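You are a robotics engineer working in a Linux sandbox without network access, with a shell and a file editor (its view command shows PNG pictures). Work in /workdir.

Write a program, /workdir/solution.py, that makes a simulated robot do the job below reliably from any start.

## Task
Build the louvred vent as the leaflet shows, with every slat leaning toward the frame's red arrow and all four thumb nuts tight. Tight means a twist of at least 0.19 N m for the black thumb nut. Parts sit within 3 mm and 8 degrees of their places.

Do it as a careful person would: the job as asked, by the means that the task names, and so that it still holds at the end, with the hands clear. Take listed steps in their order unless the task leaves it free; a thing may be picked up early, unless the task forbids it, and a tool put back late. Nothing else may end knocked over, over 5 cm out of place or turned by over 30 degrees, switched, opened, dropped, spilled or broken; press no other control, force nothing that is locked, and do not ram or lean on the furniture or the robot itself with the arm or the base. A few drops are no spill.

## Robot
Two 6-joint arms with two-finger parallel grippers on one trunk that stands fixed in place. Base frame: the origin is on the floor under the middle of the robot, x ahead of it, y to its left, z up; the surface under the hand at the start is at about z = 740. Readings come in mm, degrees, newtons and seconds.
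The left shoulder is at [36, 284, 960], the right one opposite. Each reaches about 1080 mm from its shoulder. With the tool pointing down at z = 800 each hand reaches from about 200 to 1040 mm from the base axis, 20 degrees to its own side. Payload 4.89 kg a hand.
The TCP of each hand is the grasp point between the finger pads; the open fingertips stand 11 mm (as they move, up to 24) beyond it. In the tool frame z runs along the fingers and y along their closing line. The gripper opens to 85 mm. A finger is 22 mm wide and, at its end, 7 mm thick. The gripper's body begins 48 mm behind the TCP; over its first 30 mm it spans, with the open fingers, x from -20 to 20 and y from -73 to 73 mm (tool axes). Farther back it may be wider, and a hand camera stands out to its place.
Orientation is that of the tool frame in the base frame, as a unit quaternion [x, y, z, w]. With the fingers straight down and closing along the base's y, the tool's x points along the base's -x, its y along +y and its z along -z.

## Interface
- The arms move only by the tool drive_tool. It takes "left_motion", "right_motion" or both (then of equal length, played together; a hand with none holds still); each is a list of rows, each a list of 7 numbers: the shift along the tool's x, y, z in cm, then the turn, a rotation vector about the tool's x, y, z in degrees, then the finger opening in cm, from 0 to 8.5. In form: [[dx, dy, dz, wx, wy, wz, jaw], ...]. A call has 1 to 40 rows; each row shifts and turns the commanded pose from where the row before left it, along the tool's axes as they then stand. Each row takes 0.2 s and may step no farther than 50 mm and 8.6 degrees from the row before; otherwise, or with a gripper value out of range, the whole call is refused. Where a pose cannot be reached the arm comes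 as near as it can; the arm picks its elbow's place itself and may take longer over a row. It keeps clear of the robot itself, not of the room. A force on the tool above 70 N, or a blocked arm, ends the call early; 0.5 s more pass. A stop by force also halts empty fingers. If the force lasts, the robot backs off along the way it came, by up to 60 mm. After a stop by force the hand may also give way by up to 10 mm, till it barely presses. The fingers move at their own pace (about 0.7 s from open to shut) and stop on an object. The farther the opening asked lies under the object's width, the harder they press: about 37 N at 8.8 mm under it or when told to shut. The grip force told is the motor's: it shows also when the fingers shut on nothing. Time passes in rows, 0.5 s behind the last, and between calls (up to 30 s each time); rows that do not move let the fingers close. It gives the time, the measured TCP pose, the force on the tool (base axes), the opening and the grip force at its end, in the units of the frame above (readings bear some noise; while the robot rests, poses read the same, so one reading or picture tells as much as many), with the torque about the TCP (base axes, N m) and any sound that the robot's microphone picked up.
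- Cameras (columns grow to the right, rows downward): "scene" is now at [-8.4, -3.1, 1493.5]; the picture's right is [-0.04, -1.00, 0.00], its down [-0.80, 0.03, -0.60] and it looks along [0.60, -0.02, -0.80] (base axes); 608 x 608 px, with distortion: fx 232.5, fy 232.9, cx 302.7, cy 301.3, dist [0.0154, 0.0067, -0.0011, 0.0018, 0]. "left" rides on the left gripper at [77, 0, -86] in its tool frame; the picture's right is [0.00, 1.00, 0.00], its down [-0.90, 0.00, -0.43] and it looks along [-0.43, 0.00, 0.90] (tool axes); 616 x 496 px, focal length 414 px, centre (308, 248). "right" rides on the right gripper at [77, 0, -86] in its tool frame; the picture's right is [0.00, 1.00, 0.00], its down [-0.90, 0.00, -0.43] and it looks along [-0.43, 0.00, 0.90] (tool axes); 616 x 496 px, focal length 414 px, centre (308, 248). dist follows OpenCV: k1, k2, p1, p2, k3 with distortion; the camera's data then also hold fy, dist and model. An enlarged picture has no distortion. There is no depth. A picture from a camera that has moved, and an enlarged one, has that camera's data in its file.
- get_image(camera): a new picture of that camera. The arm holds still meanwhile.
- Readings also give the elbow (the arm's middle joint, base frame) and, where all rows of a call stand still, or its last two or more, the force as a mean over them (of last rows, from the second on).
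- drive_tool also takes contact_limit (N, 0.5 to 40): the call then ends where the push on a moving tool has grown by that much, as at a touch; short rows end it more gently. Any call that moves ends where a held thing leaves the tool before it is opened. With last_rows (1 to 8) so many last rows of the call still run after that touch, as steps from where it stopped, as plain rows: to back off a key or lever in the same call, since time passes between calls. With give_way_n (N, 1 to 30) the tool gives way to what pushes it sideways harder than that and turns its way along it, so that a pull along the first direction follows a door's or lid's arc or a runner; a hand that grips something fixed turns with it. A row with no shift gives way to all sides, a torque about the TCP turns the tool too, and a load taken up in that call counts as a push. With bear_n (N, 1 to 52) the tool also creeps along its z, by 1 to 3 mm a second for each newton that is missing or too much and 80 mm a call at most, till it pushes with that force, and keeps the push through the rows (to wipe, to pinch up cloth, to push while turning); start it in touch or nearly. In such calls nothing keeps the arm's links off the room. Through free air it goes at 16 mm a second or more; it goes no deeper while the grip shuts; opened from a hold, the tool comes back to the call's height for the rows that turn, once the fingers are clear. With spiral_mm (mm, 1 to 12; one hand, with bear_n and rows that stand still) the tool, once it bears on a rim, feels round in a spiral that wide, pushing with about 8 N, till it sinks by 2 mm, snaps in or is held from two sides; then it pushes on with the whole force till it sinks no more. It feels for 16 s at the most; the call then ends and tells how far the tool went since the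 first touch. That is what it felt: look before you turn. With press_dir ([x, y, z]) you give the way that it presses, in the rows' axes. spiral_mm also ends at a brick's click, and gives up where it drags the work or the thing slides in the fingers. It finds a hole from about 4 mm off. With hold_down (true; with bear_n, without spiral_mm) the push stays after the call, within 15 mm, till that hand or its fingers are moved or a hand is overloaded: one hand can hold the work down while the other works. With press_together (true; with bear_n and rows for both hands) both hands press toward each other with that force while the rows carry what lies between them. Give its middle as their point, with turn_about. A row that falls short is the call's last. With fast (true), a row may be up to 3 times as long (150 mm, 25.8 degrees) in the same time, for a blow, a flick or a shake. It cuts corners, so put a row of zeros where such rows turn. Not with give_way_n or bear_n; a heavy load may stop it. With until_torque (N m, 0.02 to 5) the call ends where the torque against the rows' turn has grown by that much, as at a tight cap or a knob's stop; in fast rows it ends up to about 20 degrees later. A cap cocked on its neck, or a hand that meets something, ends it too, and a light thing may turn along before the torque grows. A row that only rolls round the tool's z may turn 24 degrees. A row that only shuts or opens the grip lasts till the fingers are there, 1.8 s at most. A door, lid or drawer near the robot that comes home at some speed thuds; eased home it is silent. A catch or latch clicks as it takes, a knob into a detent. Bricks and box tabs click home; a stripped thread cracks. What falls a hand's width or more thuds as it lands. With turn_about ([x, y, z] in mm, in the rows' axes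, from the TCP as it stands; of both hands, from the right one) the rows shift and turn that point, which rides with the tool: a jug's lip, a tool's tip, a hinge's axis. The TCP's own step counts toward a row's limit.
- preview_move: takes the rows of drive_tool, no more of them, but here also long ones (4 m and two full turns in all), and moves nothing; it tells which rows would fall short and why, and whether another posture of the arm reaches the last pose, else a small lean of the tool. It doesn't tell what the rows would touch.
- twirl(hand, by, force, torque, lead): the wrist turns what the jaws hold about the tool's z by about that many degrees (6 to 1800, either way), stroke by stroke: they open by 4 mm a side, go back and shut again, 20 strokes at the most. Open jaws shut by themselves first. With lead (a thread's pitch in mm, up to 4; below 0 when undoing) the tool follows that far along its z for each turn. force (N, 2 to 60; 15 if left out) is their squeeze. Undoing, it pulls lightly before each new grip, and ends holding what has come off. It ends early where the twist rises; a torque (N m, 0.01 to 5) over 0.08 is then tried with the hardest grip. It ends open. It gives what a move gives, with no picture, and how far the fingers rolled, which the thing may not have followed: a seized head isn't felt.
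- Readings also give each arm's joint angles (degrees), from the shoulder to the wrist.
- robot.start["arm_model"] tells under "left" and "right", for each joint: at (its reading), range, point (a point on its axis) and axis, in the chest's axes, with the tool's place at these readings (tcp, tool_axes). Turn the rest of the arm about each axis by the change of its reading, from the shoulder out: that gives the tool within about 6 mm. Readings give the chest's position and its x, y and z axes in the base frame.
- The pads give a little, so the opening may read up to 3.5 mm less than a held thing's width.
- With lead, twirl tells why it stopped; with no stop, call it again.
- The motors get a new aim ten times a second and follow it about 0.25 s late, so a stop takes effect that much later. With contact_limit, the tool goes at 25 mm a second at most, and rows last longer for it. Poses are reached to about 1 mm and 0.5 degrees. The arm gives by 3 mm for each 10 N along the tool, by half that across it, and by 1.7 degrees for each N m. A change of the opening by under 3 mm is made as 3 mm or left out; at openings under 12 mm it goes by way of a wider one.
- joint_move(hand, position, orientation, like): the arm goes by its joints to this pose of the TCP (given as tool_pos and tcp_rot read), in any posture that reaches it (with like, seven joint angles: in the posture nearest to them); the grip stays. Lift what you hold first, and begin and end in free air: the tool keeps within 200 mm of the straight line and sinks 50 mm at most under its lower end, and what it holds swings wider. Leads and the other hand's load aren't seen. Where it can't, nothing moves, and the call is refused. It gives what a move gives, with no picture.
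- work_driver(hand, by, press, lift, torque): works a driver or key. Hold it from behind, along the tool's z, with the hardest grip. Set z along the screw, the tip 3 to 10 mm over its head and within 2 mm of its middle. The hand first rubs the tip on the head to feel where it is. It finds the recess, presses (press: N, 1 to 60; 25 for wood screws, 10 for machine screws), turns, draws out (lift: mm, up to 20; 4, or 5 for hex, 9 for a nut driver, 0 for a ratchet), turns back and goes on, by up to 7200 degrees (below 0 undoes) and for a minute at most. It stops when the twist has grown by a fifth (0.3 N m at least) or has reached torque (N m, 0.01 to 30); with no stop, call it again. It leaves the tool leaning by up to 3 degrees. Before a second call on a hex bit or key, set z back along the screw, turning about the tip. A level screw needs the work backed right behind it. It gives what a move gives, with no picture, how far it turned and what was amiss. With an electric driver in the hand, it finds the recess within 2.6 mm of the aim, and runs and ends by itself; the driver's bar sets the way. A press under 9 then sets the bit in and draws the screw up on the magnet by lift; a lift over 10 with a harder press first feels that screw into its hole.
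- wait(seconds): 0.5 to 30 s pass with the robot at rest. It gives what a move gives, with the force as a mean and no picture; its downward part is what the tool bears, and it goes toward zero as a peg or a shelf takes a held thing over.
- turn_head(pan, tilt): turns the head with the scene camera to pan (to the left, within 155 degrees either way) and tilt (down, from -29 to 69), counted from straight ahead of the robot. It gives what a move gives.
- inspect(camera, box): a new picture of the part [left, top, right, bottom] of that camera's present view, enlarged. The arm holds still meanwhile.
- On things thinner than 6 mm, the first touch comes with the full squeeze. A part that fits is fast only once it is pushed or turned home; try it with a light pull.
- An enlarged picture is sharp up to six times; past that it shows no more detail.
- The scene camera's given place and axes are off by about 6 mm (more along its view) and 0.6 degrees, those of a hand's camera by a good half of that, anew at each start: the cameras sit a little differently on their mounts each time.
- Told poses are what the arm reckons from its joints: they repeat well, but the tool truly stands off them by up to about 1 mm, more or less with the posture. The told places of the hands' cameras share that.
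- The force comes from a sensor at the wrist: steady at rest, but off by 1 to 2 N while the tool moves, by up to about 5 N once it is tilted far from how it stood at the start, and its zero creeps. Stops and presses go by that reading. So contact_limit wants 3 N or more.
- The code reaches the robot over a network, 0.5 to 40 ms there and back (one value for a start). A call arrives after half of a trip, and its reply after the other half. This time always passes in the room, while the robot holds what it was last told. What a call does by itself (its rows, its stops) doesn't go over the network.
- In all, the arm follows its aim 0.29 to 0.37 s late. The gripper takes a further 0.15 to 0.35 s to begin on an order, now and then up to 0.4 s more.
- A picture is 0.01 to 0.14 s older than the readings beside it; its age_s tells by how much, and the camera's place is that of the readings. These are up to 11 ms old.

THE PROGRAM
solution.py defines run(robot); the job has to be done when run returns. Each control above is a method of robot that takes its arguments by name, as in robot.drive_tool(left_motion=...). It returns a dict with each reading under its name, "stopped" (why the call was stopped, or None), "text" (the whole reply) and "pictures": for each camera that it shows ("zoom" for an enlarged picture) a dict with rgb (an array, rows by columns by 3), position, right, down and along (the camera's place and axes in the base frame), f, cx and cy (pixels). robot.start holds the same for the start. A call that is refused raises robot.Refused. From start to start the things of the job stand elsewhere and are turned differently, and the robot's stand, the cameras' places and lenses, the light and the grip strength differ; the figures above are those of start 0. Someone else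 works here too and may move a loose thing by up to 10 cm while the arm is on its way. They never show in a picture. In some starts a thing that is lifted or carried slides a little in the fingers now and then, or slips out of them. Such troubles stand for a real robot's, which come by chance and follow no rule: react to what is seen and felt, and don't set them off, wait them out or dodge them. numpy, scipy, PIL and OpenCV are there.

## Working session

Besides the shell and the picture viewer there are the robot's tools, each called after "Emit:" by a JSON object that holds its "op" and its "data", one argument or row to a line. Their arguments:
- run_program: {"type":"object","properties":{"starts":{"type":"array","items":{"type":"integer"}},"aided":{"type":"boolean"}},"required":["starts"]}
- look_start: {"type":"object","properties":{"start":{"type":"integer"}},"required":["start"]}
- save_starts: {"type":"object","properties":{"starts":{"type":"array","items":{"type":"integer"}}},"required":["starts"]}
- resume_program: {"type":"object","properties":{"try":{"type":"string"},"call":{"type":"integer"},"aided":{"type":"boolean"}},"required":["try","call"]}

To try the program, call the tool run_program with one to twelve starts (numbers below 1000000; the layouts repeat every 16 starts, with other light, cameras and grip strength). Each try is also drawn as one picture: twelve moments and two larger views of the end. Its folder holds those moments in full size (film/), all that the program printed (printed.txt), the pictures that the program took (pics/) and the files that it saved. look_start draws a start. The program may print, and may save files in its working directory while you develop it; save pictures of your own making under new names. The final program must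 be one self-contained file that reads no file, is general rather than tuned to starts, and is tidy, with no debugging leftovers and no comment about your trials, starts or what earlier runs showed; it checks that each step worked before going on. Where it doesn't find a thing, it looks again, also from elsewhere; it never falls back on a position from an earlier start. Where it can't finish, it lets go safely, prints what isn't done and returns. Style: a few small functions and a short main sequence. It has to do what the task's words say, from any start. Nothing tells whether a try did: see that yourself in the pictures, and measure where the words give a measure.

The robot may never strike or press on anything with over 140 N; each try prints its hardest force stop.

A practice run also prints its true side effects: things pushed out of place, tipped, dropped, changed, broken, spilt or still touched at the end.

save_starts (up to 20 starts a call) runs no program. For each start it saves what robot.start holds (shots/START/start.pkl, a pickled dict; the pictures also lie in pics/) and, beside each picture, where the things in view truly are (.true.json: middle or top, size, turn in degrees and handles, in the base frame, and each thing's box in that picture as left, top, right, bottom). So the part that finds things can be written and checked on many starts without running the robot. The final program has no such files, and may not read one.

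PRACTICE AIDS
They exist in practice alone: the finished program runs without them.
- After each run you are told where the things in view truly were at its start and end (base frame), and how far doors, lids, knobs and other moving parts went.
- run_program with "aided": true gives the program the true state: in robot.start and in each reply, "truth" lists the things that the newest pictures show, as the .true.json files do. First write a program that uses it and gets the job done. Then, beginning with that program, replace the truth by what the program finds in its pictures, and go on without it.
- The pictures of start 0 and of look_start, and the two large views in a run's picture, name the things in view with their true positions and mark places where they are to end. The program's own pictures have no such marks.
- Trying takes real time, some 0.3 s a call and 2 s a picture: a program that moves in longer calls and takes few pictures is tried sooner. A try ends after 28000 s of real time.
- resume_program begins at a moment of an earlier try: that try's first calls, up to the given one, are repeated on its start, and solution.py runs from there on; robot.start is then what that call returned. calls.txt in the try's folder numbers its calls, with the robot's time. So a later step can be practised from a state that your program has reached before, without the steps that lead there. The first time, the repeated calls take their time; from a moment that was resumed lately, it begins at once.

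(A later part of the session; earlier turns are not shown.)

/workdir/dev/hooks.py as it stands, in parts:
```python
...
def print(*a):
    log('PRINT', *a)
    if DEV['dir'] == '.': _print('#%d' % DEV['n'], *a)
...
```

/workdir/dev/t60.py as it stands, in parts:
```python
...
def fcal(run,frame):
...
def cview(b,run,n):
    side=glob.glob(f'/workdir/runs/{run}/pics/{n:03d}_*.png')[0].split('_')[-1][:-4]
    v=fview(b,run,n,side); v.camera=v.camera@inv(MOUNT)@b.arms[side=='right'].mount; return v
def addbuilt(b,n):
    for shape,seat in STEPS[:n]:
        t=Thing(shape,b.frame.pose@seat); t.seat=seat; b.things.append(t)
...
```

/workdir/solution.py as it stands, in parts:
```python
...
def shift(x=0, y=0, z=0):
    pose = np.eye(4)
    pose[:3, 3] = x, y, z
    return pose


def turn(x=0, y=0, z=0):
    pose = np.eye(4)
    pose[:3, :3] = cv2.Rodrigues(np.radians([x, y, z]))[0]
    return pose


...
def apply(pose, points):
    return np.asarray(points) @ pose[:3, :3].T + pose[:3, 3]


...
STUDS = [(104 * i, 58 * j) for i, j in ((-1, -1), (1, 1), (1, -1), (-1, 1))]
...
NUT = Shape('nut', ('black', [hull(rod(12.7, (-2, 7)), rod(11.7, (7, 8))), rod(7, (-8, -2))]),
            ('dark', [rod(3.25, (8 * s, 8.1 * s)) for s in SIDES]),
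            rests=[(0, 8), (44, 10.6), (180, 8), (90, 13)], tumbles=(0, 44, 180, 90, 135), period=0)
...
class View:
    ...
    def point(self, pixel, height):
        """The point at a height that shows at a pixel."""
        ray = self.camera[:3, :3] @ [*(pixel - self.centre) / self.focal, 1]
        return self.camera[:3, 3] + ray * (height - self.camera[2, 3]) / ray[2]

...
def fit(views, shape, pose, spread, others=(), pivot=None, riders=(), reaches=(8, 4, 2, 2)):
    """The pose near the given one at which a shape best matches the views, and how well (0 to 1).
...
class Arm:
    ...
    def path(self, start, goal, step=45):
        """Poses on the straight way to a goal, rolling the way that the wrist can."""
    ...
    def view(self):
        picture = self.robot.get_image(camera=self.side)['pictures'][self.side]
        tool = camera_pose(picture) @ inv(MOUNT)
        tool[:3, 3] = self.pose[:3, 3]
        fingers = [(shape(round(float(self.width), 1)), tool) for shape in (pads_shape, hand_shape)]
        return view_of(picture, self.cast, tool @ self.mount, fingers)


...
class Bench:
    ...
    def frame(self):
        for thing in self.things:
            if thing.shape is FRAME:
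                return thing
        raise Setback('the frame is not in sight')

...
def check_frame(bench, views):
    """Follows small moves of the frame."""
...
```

View /workdir/tmp/m1.png

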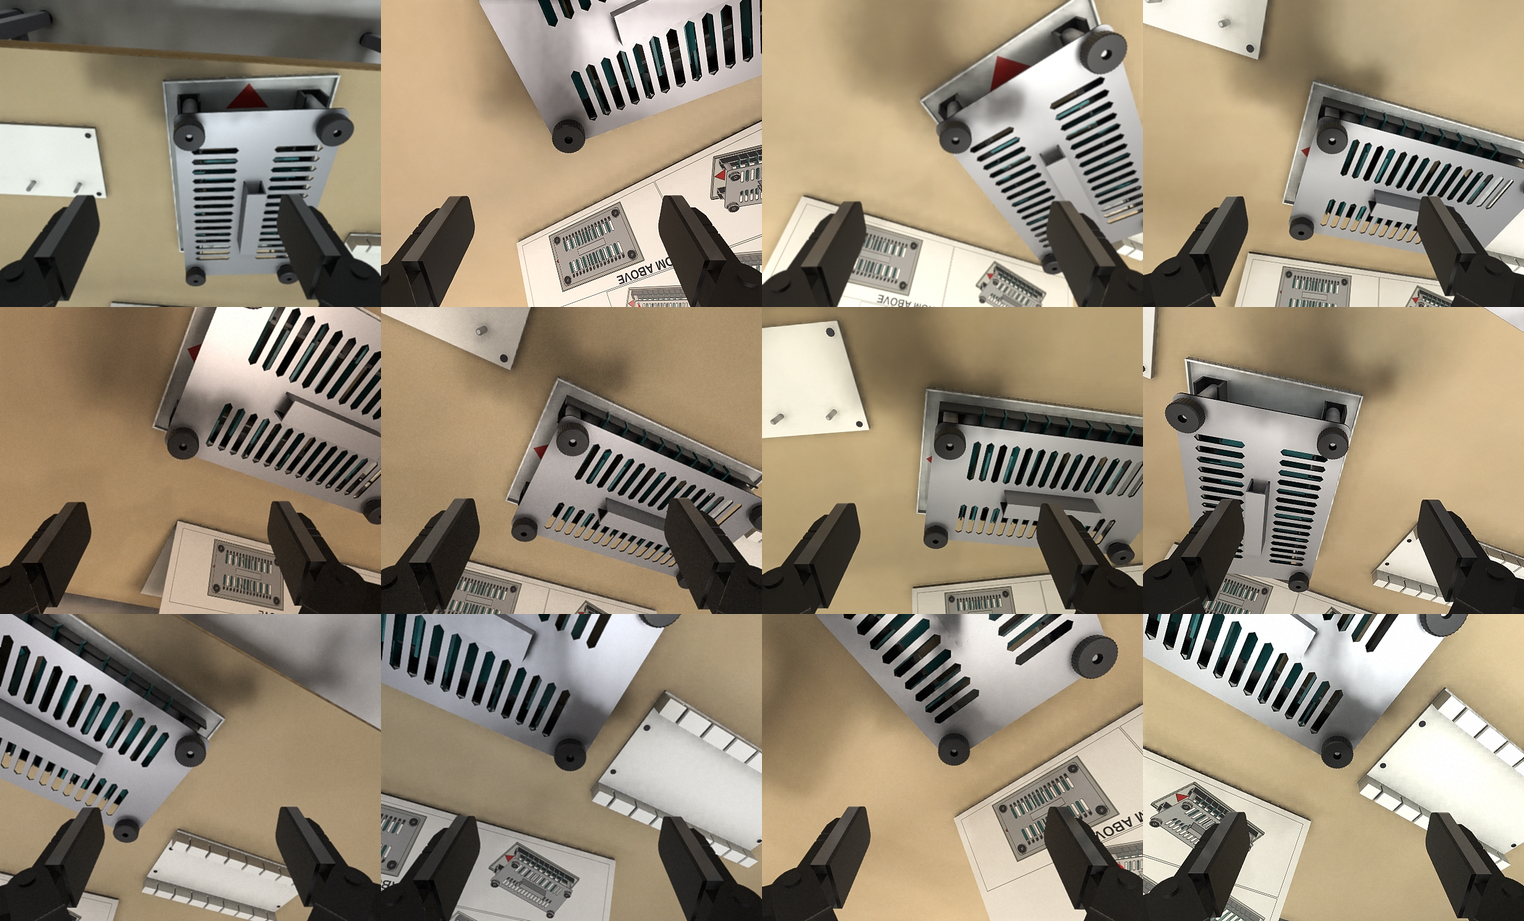

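View /workdir/tmp/m2.png

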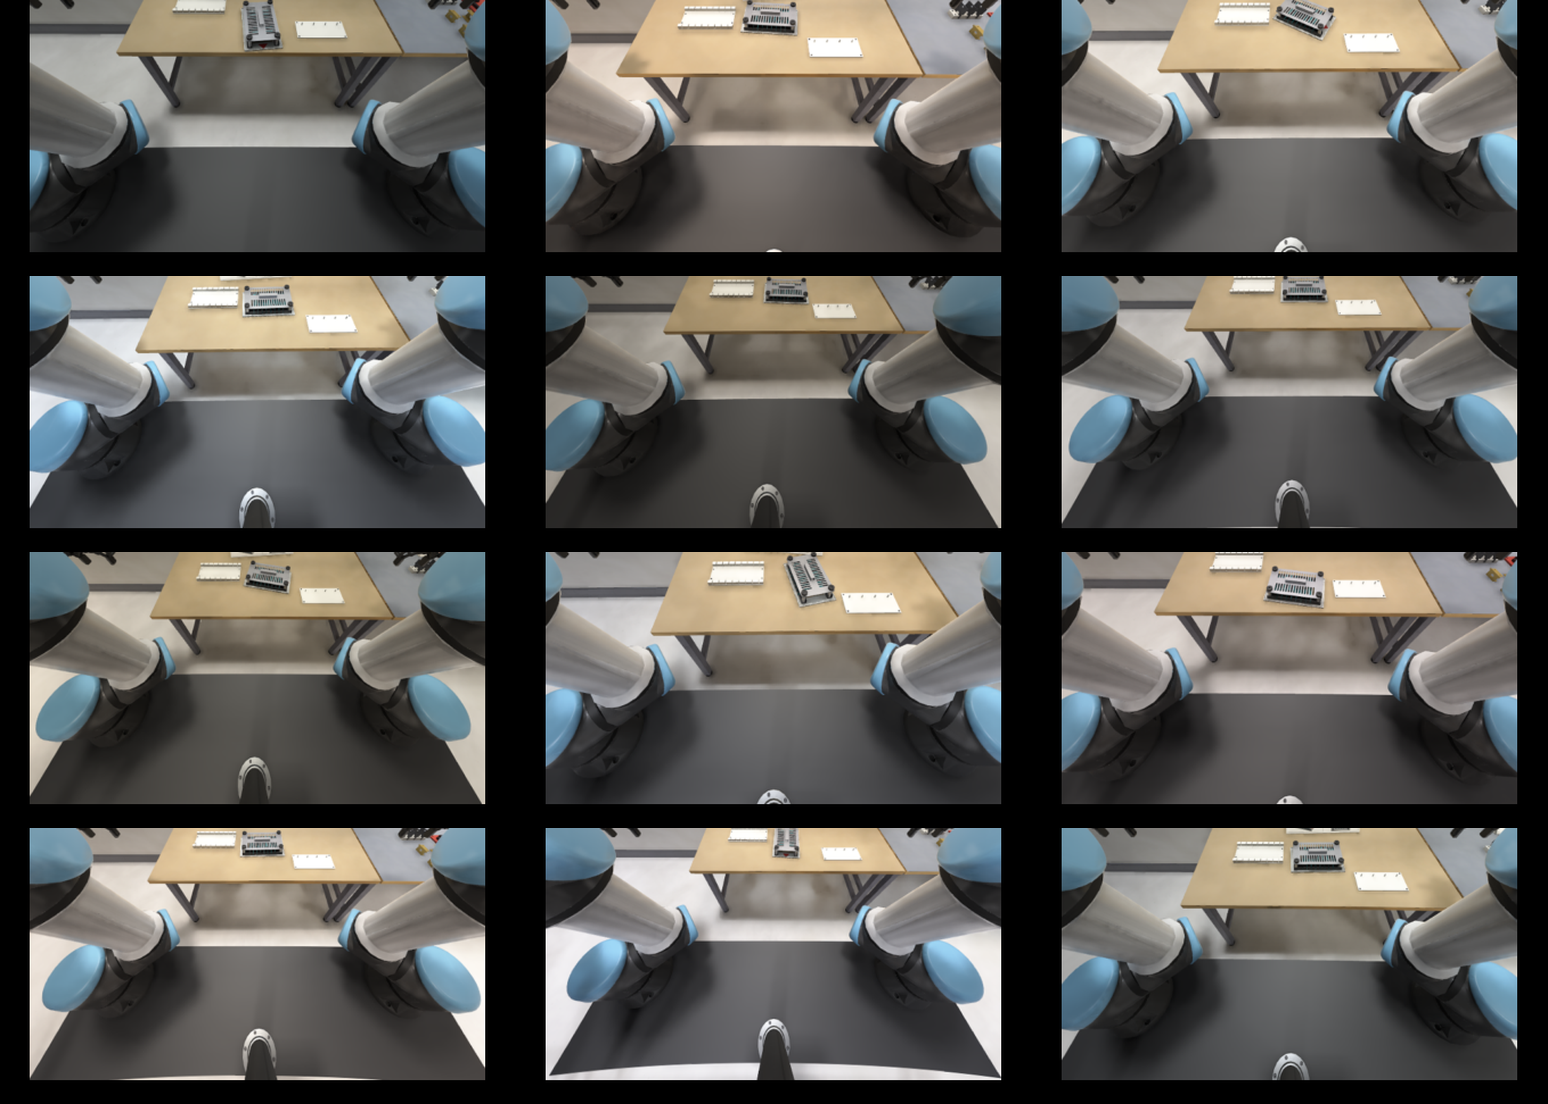

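```bash
cd /workdir/dev && export OMP_NUM_THREADS=1 PYTHONPATH=.:$PYTHONPATH && cat > t61.py <<'E'
from t60 import *
V.DEV['quiet']=True
def nuts(run,f0,f1):
    b=fcal(run,shift(*f0[:2],740)@turn(z=f0[2])); b.frame.pose=shift(*np.subtract(f1[:2],f0[:2]))@b.frame.pose; addbuilt(b,15)
    calls=[l.split()[-1] for l in open(f'/workdir/runs/{run}/calls.txt') if l.split() and l.split()[0].isdigit()]
    pics=sorted(int(os.path.basename(f).split('_')[0]) for f in glob.glob(f'/workdir/runs/{run}/pics/*.png'))
    idx=[i for i,c in enumerate(calls) if c in('get_image','inspect')]; num=dict(zip(idx[::-1],pics[::-1])); out={}
    for i,c in enumerate(calls[:-1]):
        if c=='twirl' and calls[i+1]!='twirl':
            k=0
            while calls[i-k]=='twirl': k+=1
            views=[cview(b,run,num[j]) for j in [j for j in idx if j>i][:2]]
            check_frame(b,views); aim=views[0].point(np.array([308.,220]),800)
            s=min(range(4),key=lambda s:norm(apply(b.frame.pose,(*STUDS[s],60))-aim))
            pose,m=max((fit(views,NUT,b.frame.pose@shift(*STUDS[s],z),(3,3,9,.05,.05,.05),b.things) for z in(60,63,66)),key=lambda r:r[1])
            out[s]='z %.1f (m %.2f, %d twirls)'%(pose[2,3],m,k)
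    print(run,[out.get(s) for s in range(4)],flush=True)
for a in sys.argv[1:]:
    run,*f=a.split(':'); f=[[float(x) for x in g.split(',')] for g in f]; nuts(run,f[0],f[-1])
E
python t61.py 041_start2012:672,-35,-174 041_start2013:712,15,-95 041_start2014:704,-81,-121 041_start2015:636,-65,-88 041_start2016:744,-106,-93 041_start2017:725,-80,-90 > /tmp/a1 2>&1 &
cd /workdir/dev && export OMP_NUM_THREADS=1 PYTHONPATH=.:$PYTHONPATH && sleep 1 && python t61.py 041_start2018:675,-76,-102 041_start2019:631,-165,12 041_start2020:601,-26,81 041_start2021:725,-26,-89 041_start2022:768,-87,176:754,-86 041_start2023:637,-129,-88; wait; cat /tmp/a1; cd ..; cmp solution.py tmp/solution_v9.py && echo same
```

```text
041_start2018 ['z 799.1 (m 0.82, 4 twirls)', 'z 798.9 (m 0.84, 4 twirls)', 'z 799.2 (m 0.79, 4 twirls)', 'z 799.0 (m 0.81, 4 twirls)']
041_start2012 ['z 799.6 (m 0.74, 4 twirls)', 'z 799.7 (m 0.72, 4 twirls)', 'z 800.1 (m 0.71, 4 twirls)', 'z 799.6 (m 0.73, 4 twirls)']
041_start2013 ['z 799.5 (m 0.75, 4 twirls)', 'z 800.4 (m 0.83, 4 twirls)', 'z 800.6 (m 0.77, 4 twirls)', 'z 800.5 (m 0.82, 4 twirls)']
041_start2014 ['z 799.1 (m 0.71, 4 twirls)', 'z 798.8 (m 0.65, 4 twirls)', 'z 799.7 (m 0.69, 4 twirls)', 'z 799.2 (m 0.70, 4 twirls)']
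041_start2015 ['z 799.7 (m 0.79, 4 twirls)', 'z 799.8 (m 0.81, 4 twirls)', 'z 800.3 (m 0.75, 4 twirls)', 'z 799.9 (m 0.79, 4 twirls)']
041_start2016 ['z 799.6 (m 0.79, 4 twirls)', 'z 799.1 (m 0.78, 4 twirls)', 'z 799.8 (m 0.76, 5 twirls)', 'z 800.4 (m 0.79, 4 twirls)']
041_start2017 ['z 799.7 (m 0.80, 4 twirls)', 'z 799.4 (m 0.80, 4 twirls)', 'z 799.6 (m 0.77, 4 twirls)', 'z 799.9 (m 0.82, 4 twirls)']
same
Traceback (most recent call last):
  File "/workdir/dev/t61.py", line 19, in <module>
    run,*f=a.split(':'); f=[[float(x) for x in g.split(',')] for g in f]; nuts(run,f[0],f[-1])
                                                                          ~~~~^^^^^^^^^^^^^^^^
  File "/workdir/dev/t61.py", line 13, in nuts
    check_frame(b,views); aim=views[0].point(np.array([308.,220]),800)
    ~~~~~~~~~~~^^^^^^^^^
  File "/workdir/src/40_bench.py", line 263, in check_frame
    raise Setback('the frame is not where it was')
v.Setback: the frame is not where it was
```

Emit:
{"op": "run_program", "data": {
  "starts": [2024,2025,2026,2027,2028,2029,2030,2031,2032,2033,2034,2035]
}}

```text
start 2024: the program ran to its end; ended at 1902 s after 645 calls; force stops 0; side effects: none; picture: runs/042_start2024/film.png
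truly, at the start (base frame, mm): vent frame middle [793.0, -199.0, 771.0], turned -89.0 degrees; slotted comb middle [612.0, 231.0, 750.0], turned -81.0 degrees; slotted comb middle [678.0, 124.0, 750.0], turned -93.0 degrees; louvre slat middle [825.0, 227.0, 769.0], turned 90.0 degrees; louvre slat middle [713.0, 87.0, 744.0], turned 175.0 degrees; louvre slat middle [825.0, 167.0, 769.0], turned 90.0 degrees; louvre slat middle [825.0, 123.0, 769.0], turned -90.0 degrees; louvre slat middle [825.0, 93.0, 769.0], turned -90.0 degrees; louvre slat middle [825.0, 63.0, 769.0], turned -90.0 degrees; louvre slat middle [802.0, 297.0, 744.0], turned 107.0 degrees; louvre slat middle [825.0, 3.0, 769.0], turned -90.0 degrees; spacer sleeve middle [593.0, -200.0, 763.0], turned -146.0 degrees; spacer sleeve middle [660.0, -659.0, 763.0], turned 34.0 degrees; spacer sleeve middle [616.0, -241.0, 763.0], turned 127.0 degrees; spacer sleeve middle [630.0, -155.0, 763.0], turned -28.0 degrees; finger guard middle [836.0, -501.0, 751.0], turned -74.0 degrees
truly, at the end (base frame, mm): vent frame middle [792.0, -201.0, 771.0], turned -89.0 degrees; slotted comb middle [734.0, -202.0, 752.0], turned 91.0 degrees; slotted comb middle [850.0, -200.0, 752.0], turned 91.0 degrees; louvre slat middle [793.0, -281.0, 768.0], turned -89.0 degrees; louvre slat middle [792.0, -218.0, 768.0], turned -89.0 degrees; louvre slat middle [793.0, -260.0, 768.0], turned -89.0 degrees; louvre slat middle [792.0, -239.0, 768.0], turned -89.0 degrees; louvre slat middle [792.0, -197.0, 768.0], turned -89.0 degrees; louvre slat middle [792.0, -176.0, 768.0], turned -89.0 degrees; louvre slat middle [792.0, -155.0, 768.0], turned -89.0 degrees; louvre slat middle [792.0, -134.0, 768.0], turned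 -89.0 degrees; spacer sleeve middle [735.0, -306.0, 767.0], turned -147.0 degrees; finger guard middle [792.0, -202.0, 801.0], turned -89.0 degrees; black thumb nut middle [851.0, -304.0, 800.0], turned 69.0 degrees; black thumb nut middle [849.0, -96.0, 800.0], turned 56.0 degrees; black thumb nut middle [735.0, -306.0, 800.0], turned -164.0 degrees
Looking again: a slat had to be set down on its way
The vent is built and its nuts are tight.

start 2025: the program crashed; ended at 725 s after 414 calls; force stops 0; side effects: none; picture: runs/042_start2025/film.png
truly, at the start (base frame, mm): vent frame middle [665.0, -132.0, 771.0], turned -91.0 degrees; slotted comb middle [503.0, 102.0, 750.0], turned -85.0 degrees; slotted comb middle [569.0, 173.0, 750.0], turned -87.0 degrees; louvre slat middle [725.0, 277.0, 769.0], turned 90.0 degrees; louvre slat middle [725.0, 247.0, 769.0], turned 90.0 degrees; louvre slat middle [833.0, -182.0, 744.0], turned -5.0 degrees; louvre slat middle [725.0, 173.0, 769.0], turned -90.0 degrees; louvre slat middle [689.0, 349.0, 744.0], turned 77.0 degrees; louvre slat middle [725.0, 113.0, 769.0], turned -90.0 degrees; louvre slat middle [725.0, 83.0, 769.0], turned -90.0 degrees; louvre slat middle [725.0, 53.0, 769.0], turned -90.0 degrees; spacer sleeve middle [547.0, -379.0, 769.0], turned 57.0 degrees; spacer sleeve middle [540.0, -270.0, 763.0], turned 4.0 degrees; spacer sleeve middle [525.0, -106.0, 763.0], turned -149.0 degrees; spacer sleeve middle [646.0, -301.0, 763.0], turned -76.0 degrees; finger guard middle [824.0, -464.0, 751.0], turned -180.0 degrees
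truly, at the end (base frame, mm): vent frame middle [665.0, -132.0, 771.0], turned -91.0 degrees; slotted comb middle [724.0, -134.0, 752.0], turned -91.0 degrees; slotted comb middle [608.0, -131.0, 752.0], turned -91.0 degrees; louvre slat middle [666.0, -108.0, 768.0], turned -91.0 degrees; louvre slat middle [666.0, -87.0, 768.0], turned -91.0 degrees; louvre slat middle [664.0, -213.0, 768.0], turned -91.0 degrees; louvre slat middle [668.0, -66.0, 768.0], turned -91.0 degrees; louvre slat middle [664.0, -192.0, 768.0], turned -91.0 degrees; louvre slat middle [666.0, -129.0, 768.0], turned -91.0 degrees; louvre slat middle [665.0, -150.0, 768.0], turned -91.0 degrees; louvre slat middle [665.0, -171.0, 768.0], turned -91.0 degrees; spacer sleeve middle [726.0, -29.0, 767.0], turned -50.0 degrees; spacer sleeve middle [605.0, -235.0, 767.0], turned -116.0 degrees; spacer sleeve middle [721.0, -237.0, 767.0], turned -46.0 degrees; spacer sleeve middle [611.0, -26.0, 767.0], turned 157.0 degrees; finger guard middle [824.0, -464.0, 751.0], turned -180.0 degrees
Traceback (most recent call last):
  File "solution.py", line 1627, in run
    build(bench)
    ~~~~~^^^^^^^
  File "solution.py", line 1603, in build
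    build_in(bench, shape, seat)
    ~~~~~~~~^^^^^^^^^^^^^^^^^^^^
  File "solution.py", line 1478, in build_in
    goals = seats + free_spots(bench, shape)
                    ~~~~~~~~~~^^^^^^^^^^^^^^
  File "solution.py", line 1216, in free_spots
    if (space := room[tuple(footprint(spot @ rests[0], shape.points[::11]).T[::-1])].min()) > 15:
                 ~~~~^^^^^^^^^^^^^^^^^^^^^^^^^^^^^^^^^^^^^^^^^^^^^^^^^^^^^^^^^^^^^^^
IndexError: index 900 is out of bounds for axis 0 with size 900

start 2026: the program ran to its end; ended at 1814 s after 606 calls; force stops 0; side effects: none; picture: runs/042_start2026/film.png
truly, at the start (base frame, mm): vent frame middle [754.0, -92.0, 771.0], turned 25.0 degrees; slotted comb middle [553.0, 181.0, 750.0], turned -80.0 degrees; slotted comb middle [636.0, 275.0, 750.0], turned -92.0 degrees; louvre slat middle [743.0, 416.0, 744.0], turned -178.0 degrees; louvre slat middle [775.0, 297.0, 769.0], turned 90.0 degrees; louvre slat middle [775.0, 267.0, 769.0], turned 90.0 degrees; louvre slat middle [797.0, 391.0, 745.0], turned 168.0 degrees; louvre slat middle [775.0, 193.0, 769.0], turned -90.0 degrees; louvre slat middle [775.0, 163.0, 769.0], turned -90.0 degrees; louvre slat middle [775.0, 133.0, 769.0], turned -90.0 degrees; louvre slat middle [775.0, 103.0, 769.0], turned -90.0 degrees; spacer sleeve middle [520.0, -386.0, 763.0], turned -20.0 degrees; spacer sleeve middle [611.0, -518.0, 763.0], turned 156.0 degrees; spacer sleeve middle [589.0, -275.0, 769.0], turned -46.0 degrees; spacer sleeve middle [558.0, -176.0, 763.0], turned 178.0 degrees; finger guard middle [841.0, -451.0, 751.0], turned 109.0 degrees
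truly, at the end (base frame, mm): vent frame middle [752.0, -90.0, 771.0], turned 25.0 degrees; slotted comb middle [728.0, -37.0, 752.0], turned 25.0 degrees; slotted comb middle [777.0, -142.0, 752.0], turned -155.0 degrees; louvre slat middle [825.0, -56.0, 768.0], turned 25.0 degrees; louvre slat middle [692.0, -118.0, 768.0], turned 25.0 degrees; louvre slat middle [711.0, -109.0, 768.0], turned 25.0 degrees; louvre slat middle [806.0, -64.0, 768.0], turned 25.0 degrees; louvre slat middle [730.0, -101.0, 768.0], turned 25.0 degrees; louvre slat middle [750.0, -92.0, 768.0], turned 25.0 degrees; louvre slat middle [768.0, -83.0, 768.0], turned 25.0 degrees; louvre slat middle [787.0, -74.0, 768.0], turned 25.0 degrees; spacer sleeve middle [683.0, -187.0, 767.0], turned 6.0 degrees; spacer sleeve middle [822.0, 6.0, 767.0], turned 46.0 degrees; spacer sleeve middle [633.0, -82.0, 767.0], turned -118.0 degrees; spacer sleeve middle [871.0, -98.0, 767.0], turned -180.0 degrees; finger guard middle [752.0, -90.0, 801.0], turned 25.0 degrees
The vent is built and its nuts are tight.

start 2027: the program ran to its end; ended at 2053 s after 694 calls; force stops 0; side effects: none; picture: runs/042_start2027/film.png
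truly, at the start (base frame, mm): vent frame middle [867.0, -40.0, 771.0], turned -90.0 degrees; slotted comb middle [654.0, -3.0, 750.0], turned -93.0 degrees; slotted comb middle [731.0, 246.0, 750.0], turned -74.0 degrees; louvre slat middle [826.0, 509.0, 744.0], turned 94.0 degrees; louvre slat middle [875.0, 347.0, 769.0], turned 90.0 degrees; louvre slat middle [974.0, 136.0, 757.0], turned 98.0 degrees; louvre slat middle [875.0, 273.0, 769.0], turned -90.0 degrees; louvre slat middle [627.0, 354.0, 744.0], turned 170.0 degrees; louvre slat middle [875.0, 213.0, 769.0], turned -90.0 degrees; louvre slat middle [875.0, 183.0, 769.0], turned -90.0 degrees; louvre slat middle [1045.0, 362.0, 744.0], turned 91.0 degrees; spacer sleeve middle [793.0, -257.0, 763.0], turned -71.0 degrees; spacer sleeve middle [796.0, -425.0, 763.0], turned 72.0 degrees; spacer sleeve middle [774.0, -486.0, 763.0], turned -128.0 degrees; spacer sleeve middle [620.0, -358.0, 763.0], turned 136.0 degrees; finger guard middle [913.0, -383.0, 751.0], turned 85.0 degrees
truly, at the end (base frame, mm): vent frame middle [822.0, -32.0, 771.0], turned -90.0 degrees; slotted comb middle [763.0, -32.0, 752.0], turned 90.0 degrees; slotted comb middle [879.0, -32.0, 752.0], turned -90.0 degrees; louvre slat middle [822.0, -28.0, 768.0], turned -90.0 degrees; louvre slat middle [820.0, -49.0, 768.0], turned -90.0 degrees; louvre slat middle [822.0, -91.0, 768.0], turned -90.0 degrees; louvre slat middle [822.0, 35.0, 768.0], turned -90.0 degrees; louvre slat middle [822.0, 14.0, 768.0], turned -90.0 degrees; louvre slat middle [821.0, -7.0, 768.0], turned -90.0 degrees; louvre slat middle [820.0, -70.0, 768.0], turned -90.0 degrees; louvre slat middle [822.0, -112.0, 768.0], turned -90.0 degrees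; spacer sleeve middle [881.0, 71.0, 767.0], turned -102.0 degrees; spacer sleeve middle [763.0, -136.0, 767.0], turned -157.0 degrees; spacer sleeve middle [764.0, 72.0, 767.0], turned -23.0 degrees; finger guard middle [822.0, -31.0, 801.0], turned -90.0 degrees; black thumb nut middle [879.0, -137.0, 800.0], turned 12.0 degrees
Looking again: a slat had to be set down on its way
Looking again: a slat had to be set down on its way
The vent is built and its nuts are tight.

start 2028: the program ran to its end; ended at 1999 s after 695 calls; force stops 0; side effects: none; picture: runs/042_start2028/film.png
truly, at the start (base frame, mm): vent frame middle [672.0, -35.0, 771.0], turned -174.0 degrees; slotted comb middle [611.0, 348.0, 750.0], turned 80.0 degrees; slotted comb middle [674.0, 255.0, 750.0], turned -88.0 degrees; louvre slat middle [935.0, 447.0, 744.0], turned -10.0 degrees; louvre slat middle [825.0, 347.0, 769.0], turned 90.0 degrees; louvre slat middle [740.0, 463.0, 744.0], turned 124.0 degrees; louvre slat middle [825.0, 273.0, 769.0], turned -90.0 degrees; louvre slat middle [825.0, 243.0, 769.0], turned -90.0 degrees; louvre slat middle [710.0, 288.0, 744.0], turned -178.0 degrees; louvre slat middle [825.0, 183.0, 769.0], turned -90.0 degrees; louvre slat middle [801.0, 122.0, 747.0], turned 119.0 degrees; spacer sleeve middle [637.0, -316.0, 769.0], turned -42.0 degrees; spacer sleeve middle [843.0, -31.0, 763.0], turned 161.0 degrees; spacer sleeve middle [577.0, -363.0, 763.0], turned -48.0 degrees; spacer sleeve middle [677.0, -259.0, 769.0], turned 64.0 degrees; finger guard middle [899.0, -384.0, 751.0], turned -164.0 degrees
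truly, at the end (base frame, mm): vent frame middle [672.0, -36.0, 771.0], turned -174.0 degrees; slotted comb middle [677.0, -93.0, 752.0], turned -175.0 degrees; slotted comb middle [667.0, 22.0, 752.0], turned -175.0 degrees; louvre slat middle [613.0, -41.0, 768.0], turned -175.0 degrees; louvre slat middle [738.0, -29.0, 768.0], turned -175.0 degrees; louvre slat middle [634.0, -39.0, 768.0], turned -175.0 degrees; louvre slat middle [718.0, -31.0, 768.0], turned -175.0 degrees; louvre slat middle [697.0, -33.0, 768.0], turned -175.0 degrees; louvre slat middle [655.0, -37.0, 768.0], turned -175.0 degrees; louvre slat middle [676.0, -35.0, 768.0], turned -175.0 degrees; louvre slat middle [592.0, -44.0, 768.0], turned -175.0 degrees; spacer sleeve middle [574.0, -103.0, 767.0], turned 38.0 degrees; spacer sleeve middle [781.0, -84.0, 767.0], turned 74.0 degrees; spacer sleeve middle [562.0, 11.0, 767.0], turned -17.0 degrees; spacer sleeve middle [770.0, 32.0, 767.0], turned 161.0 degrees; finger guard middle [673.0, -36.0, 801.0], turned 5.0 degrees
Looking again: the sleeve has slipped out
Looking again: the sleeve has slipped out
Looking again: a sleeve had to be set down on its way
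The vent is built and its nuts are tight.

start 2029: the program ran to its end; ended at 1811 s after 614 calls; force stops 0; side effects: none; picture: runs/042_start2029/film.png
truly, at the start (base frame, mm): vent frame middle [712.0, 15.0, 771.0], turned -95.0 degrees; slotted comb middle [505.0, 316.0, 750.0], turned -77.0 degrees; slotted comb middle [575.0, 305.0, 750.0], turned -89.0 degrees; louvre slat middle [710.0, 545.0, 744.0], turned 53.0 degrees; louvre slat middle [725.0, 397.0, 769.0], turned 90.0 degrees; louvre slat middle [654.0, 462.0, 744.0], turned -83.0 degrees; louvre slat middle [725.0, 323.0, 769.0], turned -90.0 degrees; louvre slat middle [613.0, 312.0, 744.0], turned -178.0 degrees; louvre slat middle [479.0, 52.0, 744.0], turned -167.0 degrees; louvre slat middle [725.0, 233.0, 769.0], turned -90.0 degrees; louvre slat middle [725.0, 203.0, 769.0], turned -90.0 degrees; spacer sleeve middle [546.0, -97.0, 763.0], turned 56.0 degrees; spacer sleeve middle [502.0, -139.0, 763.0], turned 140.0 degrees; spacer sleeve middle [461.0, -138.0, 763.0], turned 56.0 degrees; spacer sleeve middle [488.0, -79.0, 763.0], turned 23.0 degrees; finger guard middle [721.0, -261.0, 751.0], turned -91.0 degrees
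truly, at the end (base frame, mm): vent frame middle [711.0, 15.0, 771.0], turned -95.0 degrees; slotted comb middle [654.0, 20.0, 752.0], turned -95.0 degrees; slotted comb middle [770.0, 11.0, 752.0], turned -95.0 degrees; louvre slat middle [709.0, -23.0, 768.0], turned -95.0 degrees; louvre slat middle [711.0, -2.0, 768.0], turned -95.0 degrees; louvre slat middle [707.0, -44.0, 768.0], turned -95.0 degrees; louvre slat middle [716.0, 61.0, 768.0], turned -95.0 degrees; louvre slat middle [706.0, -65.0, 768.0], turned -95.0 degrees; louvre slat middle [712.0, 19.0, 768.0], turned -95.0 degrees; louvre slat middle [714.0, 40.0, 768.0], turned -95.0 degrees; louvre slat middle [718.0, 82.0, 768.0], turned -95.0 degrees; finger guard middle [711.0, 16.0, 801.0], turned -95.0 degrees; black thumb nut middle [662.0, 124.0, 800.0], turned -166.0 degrees; black thumb nut middle [645.0, -84.0, 800.0], turned -173.0 degrees; black thumb nut middle [778.0, 114.0, 800.0], turned -131.0 degrees; black thumb nut middle [761.0, -93.0, 800.0], turned -61.0 degrees
The vent is built and its nuts are tight.

start 2030: the program ran to its end; ended at 1771 s after 609 calls; force stops 0; side effects: none; picture: runs/042_start2030/film.png
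truly, at the start (base frame, mm): vent frame middle [704.0, -81.0, 771.0], turned -121.0 degrees; slotted comb middle [517.0, 71.0, 750.0], turned -83.0 degrees; slotted comb middle [608.0, 236.0, 750.0], turned -90.0 degrees; louvre slat middle [780.0, 393.0, 744.0], turned 70.0 degrees; louvre slat middle [725.0, 297.0, 769.0], turned 90.0 degrees; louvre slat middle [833.0, 158.0, 744.0], turned -173.0 degrees; louvre slat middle [725.0, 223.0, 769.0], turned -90.0 degrees; louvre slat middle [725.0, 193.0, 769.0], turned -90.0 degrees; louvre slat middle [725.0, 163.0, 769.0], turned -90.0 degrees; louvre slat middle [725.0, 133.0, 769.0], turned -90.0 degrees; louvre slat middle [725.0, 103.0, 769.0], turned -90.0 degrees; spacer sleeve middle [514.0, -192.0, 763.0], turned 100.0 degrees; spacer sleeve middle [468.0, -206.0, 763.0], turned 83.0 degrees; spacer sleeve middle [519.0, -143.0, 763.0], turned 76.0 degrees; spacer sleeve middle [517.0, -518.0, 763.0], turned 103.0 degrees; finger guard middle [755.0, -471.0, 751.0], turned 153.0 degrees
truly, at the end (base frame, mm): vent frame middle [703.0, -81.0, 771.0], turned -121.0 degrees; slotted comb middle [753.0, -110.0, 752.0], turned -121.0 degrees; slotted comb middle [654.0, -51.0, 752.0], turned -121.0 degrees; louvre slat middle [684.0, -113.0, 768.0], turned -121.0 degrees; louvre slat middle [673.0, -131.0, 768.0], turned -121.0 degrees; louvre slat middle [728.0, -41.0, 768.0], turned -121.0 degrees; louvre slat middle [717.0, -59.0, 768.0], turned -121.0 degrees; louvre slat middle [706.0, -78.0, 768.0], turned -121.0 degrees; louvre slat middle [738.0, -23.0, 768.0], turned -121.0 degrees; louvre slat middle [695.0, -95.0, 768.0], turned -121.0 degrees; spacer sleeve middle [807.0, -22.0, 767.0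], turned -35.0 degrees; spacer sleeve middle [707.0, 38.0, 767.0], turned -83.0 degrees; spacer sleeve middle [600.0, -140.0, 767.0], turned -100.0 degrees; finger guard middle [705.0, -80.0, 801.0], turned 59.0 degrees; black thumb nut middle [806.0, -21.0, 800.0], turned 145.0 degrees; black thumb nut middle [700.0, -200.0, 800.0], turned 61.0 degrees
The vent is built and its nuts are tight.

start 2031: the program ran to its end; ended at 1804 s after 603 calls; force stops 0; side effects: none; picture: runs/042_start2031/film.png
truly, at the start (base frame, mm): vent frame middle [636.0, -65.0, 771.0], turned -88.0 degrees; slotted comb middle [453.0, 279.0, 750.0], turned -100.0 degrees; slotted comb middle [521.0, 204.0, 750.0], turned -85.0 degrees; louvre slat middle [675.0, 327.0, 769.0], turned 90.0 degrees; louvre slat middle [675.0, 297.0, 769.0], turned 90.0 degrees; louvre slat middle [573.0, 453.0, 744.0], turned 133.0 degrees; louvre slat middle [786.0, 64.0, 744.0], turned 0.0 degrees; louvre slat middle [636.0, 223.0, 768.0], turned -90.0 degrees; louvre slat middle [675.0, 163.0, 769.0], turned -90.0 degrees; louvre slat middle [675.0, 133.0, 769.0], turned -90.0 degrees; louvre slat middle [794.0, -108.0, 744.0], turned -8.0 degrees; spacer sleeve middle [541.0, -575.0, 763.0], turned 24.0 degrees; spacer sleeve middle [421.0, -354.0, 763.0], turned 95.0 degrees; spacer sleeve middle [707.0, -234.0, 763.0], turned -80.0 degrees; spacer sleeve middle [522.0, -334.0, 769.0], turned -102.0 degrees; finger guard middle [718.0, -466.0, 751.0], turned -78.0 degrees
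truly, at the end (base frame, mm): vent frame middle [635.0, -65.0, 771.0], turned -88.0 degrees; slotted comb middle [694.0, -64.0, 752.0], turned 92.0 degrees; slotted comb middle [577.0, -67.0, 752.0], turned -88.0 degrees; louvre slat middle [634.0, -41.0, 768.0], turned -88.0 degrees; louvre slat middle [634.0, -20.0, 768.0], turned -88.0 degrees; louvre slat middle [636.0, -104.0, 768.0], turned -88.0 degrees; louvre slat middle [637.0, -125.0, 768.0], turned -88.0 degrees; louvre slat middle [634.0, -62.0, 768.0], turned -88.0 degrees; louvre slat middle [636.0, -83.0, 768.0], turned -88.0 degrees; louvre slat middle [633.0, 1.0, 768.0], turned -88.0 degrees; louvre slat middle [638.0, -146.0, 768.0], turned -88.0 degrees; spacer sleeve middle [690.0, 40.0, 767.0], turned 7.0 degrees; spacer sleeve middle [574.0, 37.0, 767.0], turned 102.0 degrees; finger guard middle [636.0, -66.0, 801.0], turned -88.0 degrees; black thumb nut middle [574.0, 37.0, 800.0], turned 108.0 degrees; black thumb nut middle [690.0, 40.0, 800.0], turned 46.0 degrees
The vent is built and its nuts are tight.

start 2032: the program ran to its end; ended at 2003 s after 738 calls; force stops 0; side effects: none; picture: runs/042_start2032/film.png
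truly, at the start (base frame, mm): vent frame middle [744.0, -106.0, 771.0], turned -93.0 degrees; slotted comb middle [536.0, 230.0, 750.0], turned -95.0 degrees; slotted comb middle [601.0, 220.0, 750.0], turned -92.0 degrees; louvre slat middle [621.0, 430.0, 744.0], turned 157.0 degrees; louvre slat middle [913.0, 299.0, 744.0], turned 3.0 degrees; louvre slat middle [775.0, 267.0, 769.0], turned 90.0 degrees; louvre slat middle [775.0, 223.0, 769.0], turned -90.0 degrees; louvre slat middle [775.0, 193.0, 769.0], turned -90.0 degrees; louvre slat middle [887.0, 60.0, 744.0], turned -12.0 degrees; louvre slat middle [542.0, -24.0, 744.0], turned -157.0 degrees; louvre slat middle [732.0, 73.0, 752.0], turned 102.0 degrees; spacer sleeve middle [555.0, -148.0, 763.0], turned -162.0 degrees; spacer sleeve middle [600.0, -148.0, 763.0], turned 129.0 degrees; spacer sleeve middle [521.0, -174.0, 763.0], turned 72.0 degrees; spacer sleeve middle [802.0, -346.0, 763.0], turned 9.0 degrees; finger guard middle [799.0, -493.0, 751.0], turned -26.0 degrees
truly, at the end (base frame, mm): vent frame middle [743.0, -106.0, 771.0], turned -93.0 degrees; slotted comb middle [685.0, -102.0, 752.0], turned 87.0 degrees; slotted comb middle [801.0, -108.0, 752.0], turned 87.0 degrees; louvre slat middle [742.0, -122.0, 768.0], turned -93.0 degrees; louvre slat middle [741.0, -143.0, 768.0], turned -93.0 degrees; louvre slat middle [746.0, -38.0, 768.0], turned -93.0 degrees; louvre slat middle [745.0, -59.0, 768.0], turned -93.0 degrees; louvre slat middle [745.0, -80.0, 768.0], turned -93.0 degrees; louvre slat middle [740.0, -185.0, 768.0], turned -93.0 degrees; louvre slat middle [744.0, -101.0, 768.0], turned -93.0 degrees; louvre slat middle [740.0, -164.0, 768.0], turned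 -93.0 degrees; spacer sleeve middle [690.0, 2.0, 767.0], turned 46.0 degrees; spacer sleeve middle [797.0, -212.0, 767.0], turned -54.0 degrees; finger guard middle [743.0, -105.0, 801.0], turned -93.0 degrees; black thumb nut middle [806.0, -4.0, 800.0], turned -68.0 degrees; black thumb nut middle [690.0, 1.0, 800.0], turned 106.0 degrees
Looking again: the comb sits awry in the fingers
Looking again: the comb has slipped out
Looking again: a comb had to be set down on its way
Looking again: a comb had to be set down on its way
The vent is built and its nuts are tight.

start 2033: the program ran to its end; ended at 1759 s after 608 calls; force stops 0; side effects: none; picture: runs/042_start2033/film.png
truly, at the start (base frame, mm): vent frame middle [725.0, -80.0, 771.0], turned -90.0 degrees; slotted comb middle [582.0, 168.0, 750.0], turned -89.0 degrees; slotted comb middle [640.0, 257.0, 750.0], turned -92.0 degrees; louvre slat middle [730.0, 431.0, 744.0], turned 23.0 degrees; louvre slat middle [775.0, 297.0, 769.0], turned 90.0 degrees; louvre slat middle [909.0, 334.0, 744.0], turned 165.0 degrees; louvre slat middle [775.0, 223.0, 769.0], turned -90.0 degrees; louvre slat middle [775.0, 193.0, 769.0], turned -90.0 degrees; louvre slat middle [544.0, -9.0, 744.0], turned -109.0 degrees; louvre slat middle [775.0, 133.0, 769.0], turned -90.0 degrees; louvre slat middle [775.0, 103.0, 769.0], turned -90.0 degrees; spacer sleeve middle [901.0, -124.0, 763.0], turned -18.0 degrees; spacer sleeve middle [845.0, -73.0, 763.0], turned 29.0 degrees; spacer sleeve middle [558.0, -556.0, 763.0], turned 111.0 degrees; spacer sleeve middle [595.0, -63.0, 763.0], turned -132.0 degrees; finger guard middle [880.0, -445.0, 751.0], turned 161.0 degrees
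truly, at the end (base frame, mm): vent frame middle [724.0, -80.0, 771.0], turned -90.0 degrees; slotted comb middle [782.0, -80.0, 752.0], turned -90.0 degrees; slotted comb middle [666.0, -80.0, 752.0], turned -90.0 degrees; louvre slat middle [724.0, -118.0, 768.0], turned -90.0 degrees; louvre slat middle [725.0, -13.0, 768.0], turned -90.0 degrees; louvre slat middle [724.0, -139.0, 768.0], turned -90.0 degrees; louvre slat middle [724.0, -34.0, 768.0], turned -90.0 degrees; louvre slat middle [725.0, -55.0, 768.0], turned -90.0 degrees; louvre slat middle [723.0, -160.0, 768.0], turned -90.0 degrees; louvre slat middle [724.0, -76.0, 768.0], turned -90.0 degrees; louvre slat middle [725.0, -97.0, 768.0], turned -90.0 degrees; spacer sleeve middle [665.0, -184.0, 767.0], turned -93.0 degrees; spacer sleeve middle [667.0, 24.0, 767.0], turned -10.0 degrees; spacer sleeve middle [782.0, -184.0, 767.0], turned 3.0 degrees; finger guard middle [724.0, -80.0, 801.0], turned 90.0 degrees; black thumb nut middle [783.0, 24.0, 800.0], turned 23.0 degrees
The vent is built and its nuts are tight.

start 2034: the program ran to its end; ended at 1830 s after 637 calls; force stops 0; side effects: none; picture: runs/042_start2034/film.png
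truly, at the start (base frame, mm): vent frame middle [675.0, -76.0, 771.0], turned -102.0 degrees; slotted comb middle [513.0, 237.0, 750.0], turned -84.0 degrees; slotted comb middle [594.0, 213.0, 750.0], turned -94.0 degrees; louvre slat middle [725.0, 327.0, 769.0], turned 90.0 degrees; louvre slat middle [707.0, 297.0, 769.0], turned 90.0 degrees; louvre slat middle [725.0, 410.0, 744.0], turned -89.0 degrees; louvre slat middle [725.0, 223.0, 769.0], turned -90.0 degrees; louvre slat middle [725.0, 193.0, 769.0], turned -90.0 degrees; louvre slat middle [447.0, 146.0, 744.0], turned -176.0 degrees; louvre slat middle [725.0, 133.0, 769.0], turned -90.0 degrees; louvre slat middle [725.0, 103.0, 769.0], turned -90.0 degrees; spacer sleeve middle [458.0, -333.0, 763.0], turned -98.0 degrees; spacer sleeve middle [572.0, -505.0, 763.0], turned -179.0 degrees; spacer sleeve middle [468.0, -165.0, 763.0], turned -66.0 degrees; spacer sleeve middle [664.0, -245.0, 763.0], turned 166.0 degrees; finger guard middle [801.0, -421.0, 751.0], turned -167.0 degrees
truly, at the end (base frame, mm): vent frame middle [676.0, -76.0, 771.0], turned -101.0 degrees; slotted comb middle [733.0, -87.0, 752.0], turned -101.0 degrees; slotted comb middle [619.0, -65.0, 752.0], turned 79.0 degrees; louvre slat middle [669.0, -113.0, 768.0], turned -101.0 degrees; louvre slat middle [673.0, -93.0, 768.0], turned -101.0 degrees; louvre slat middle [659.0, -154.0, 768.0], turned -101.0 degrees; louvre slat middle [690.0, -10.0, 768.0], turned -101.0 degrees; louvre slat middle [684.0, -31.0, 768.0], turned -101.0 degrees; louvre slat middle [664.0, -134.0, 768.0], turned -101.0 degrees; louvre slat middle [681.0, -52.0, 768.0], turned -101.0 degrees; louvre slat middle [677.0, -72.0, 768.0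], turned -101.0 degrees; finger guard middle [676.0, -76.0, 801.0], turned 79.0 degrees; black thumb nut middle [712.0, -189.0, 800.0], turned -84.0 degrees; black thumb nut middle [753.0, 15.0, 800.0], turned 52.0 degrees; black thumb nut middle [639.0, 38.0, 800.0], turned 41.0 degrees; black thumb nut middle [598.0, -166.0, 800.0], turned -71.0 degrees
Looking again: the sleeve has slipped out
The vent is built and its nuts are tight.

start 2035: the program ran to its end; ended at 1928 s after 692 calls; force stops 0; side effects: none; picture: runs/042_start2035/film.png
truly, at the start (base frame, mm): vent frame middle [631.0, -165.0, 771.0], turned 12.0 degrees; slotted comb middle [449.0, 202.0, 750.0], turned 83.0 degrees; slotted comb middle [520.0, 121.0, 750.0], turned -87.0 degrees; louvre slat middle [812.0, 315.0, 744.0], turned 54.0 degrees; louvre slat middle [628.0, 365.0, 744.0], turned -85.0 degrees; louvre slat middle [675.0, 217.0, 769.0], turned 90.0 degrees; louvre slat middle [675.0, 173.0, 769.0], turned -90.0 degrees; louvre slat middle [675.0, 143.0, 769.0], turned -90.0 degrees; louvre slat middle [675.0, 113.0, 769.0], turned -90.0 degrees; louvre slat middle [555.0, 163.0, 744.0], turned -179.0 degrees; louvre slat middle [675.0, 53.0, 769.0], turned -90.0 degrees; spacer sleeve middle [610.0, -568.0, 763.0], turned 17.0 degrees; spacer sleeve middle [414.0, -438.0, 763.0], turned 163.0 degrees; spacer sleeve middle [733.0, -330.0, 763.0], turned 49.0 degrees; spacer sleeve middle [693.0, -349.0, 763.0], turned -112.0 degrees; finger guard middle [754.0, -504.0, 751.0], turned -94.0 degrees
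truly, at the end (base frame, mm): vent frame middle [631.0, -165.0, 771.0], turned 12.0 degrees; slotted comb middle [619.0, -108.0, 752.0], turned 12.0 degrees; slotted comb middle [644.0, -222.0, 752.0], turned 12.0 degrees; louvre slat middle [689.0, -152.0, 768.0], turned 12.0 degrees; louvre slat middle [669.0, -157.0, 768.0], turned 12.0 degrees; louvre slat middle [607.0, -170.0, 768.0], turned 12.0 degrees; louvre slat middle [566.0, -180.0, 768.0], turned 12.0 degrees; louvre slat middle [628.0, -166.0, 768.0], turned 12.0 degrees; louvre slat middle [648.0, -161.0, 768.0], turned 12.0 degrees; louvre slat middle [710.0, -148.0, 768.0], turned 12.0 degrees; louvre slat middle [586.0, -175.0, 768.0], turned 12.0 degrees; spacer sleeve middle [517.0, -130.0, 767.0], turned 17.0 degrees; finger guard middle [631.0, -165.0, 801.0], turned 13.0 degrees; black thumb nut middle [745.0, -199.0, 800.0], turned 94.0 degrees; black thumb nut middle [720.0, -86.0, 800.0], turned -15.0 degrees; black thumb nut middle [517.0, -130.0, 800.0], turned -86.0 degrees
Looking again: the nut has slipped out
The vent is built and its nuts are tight.
```

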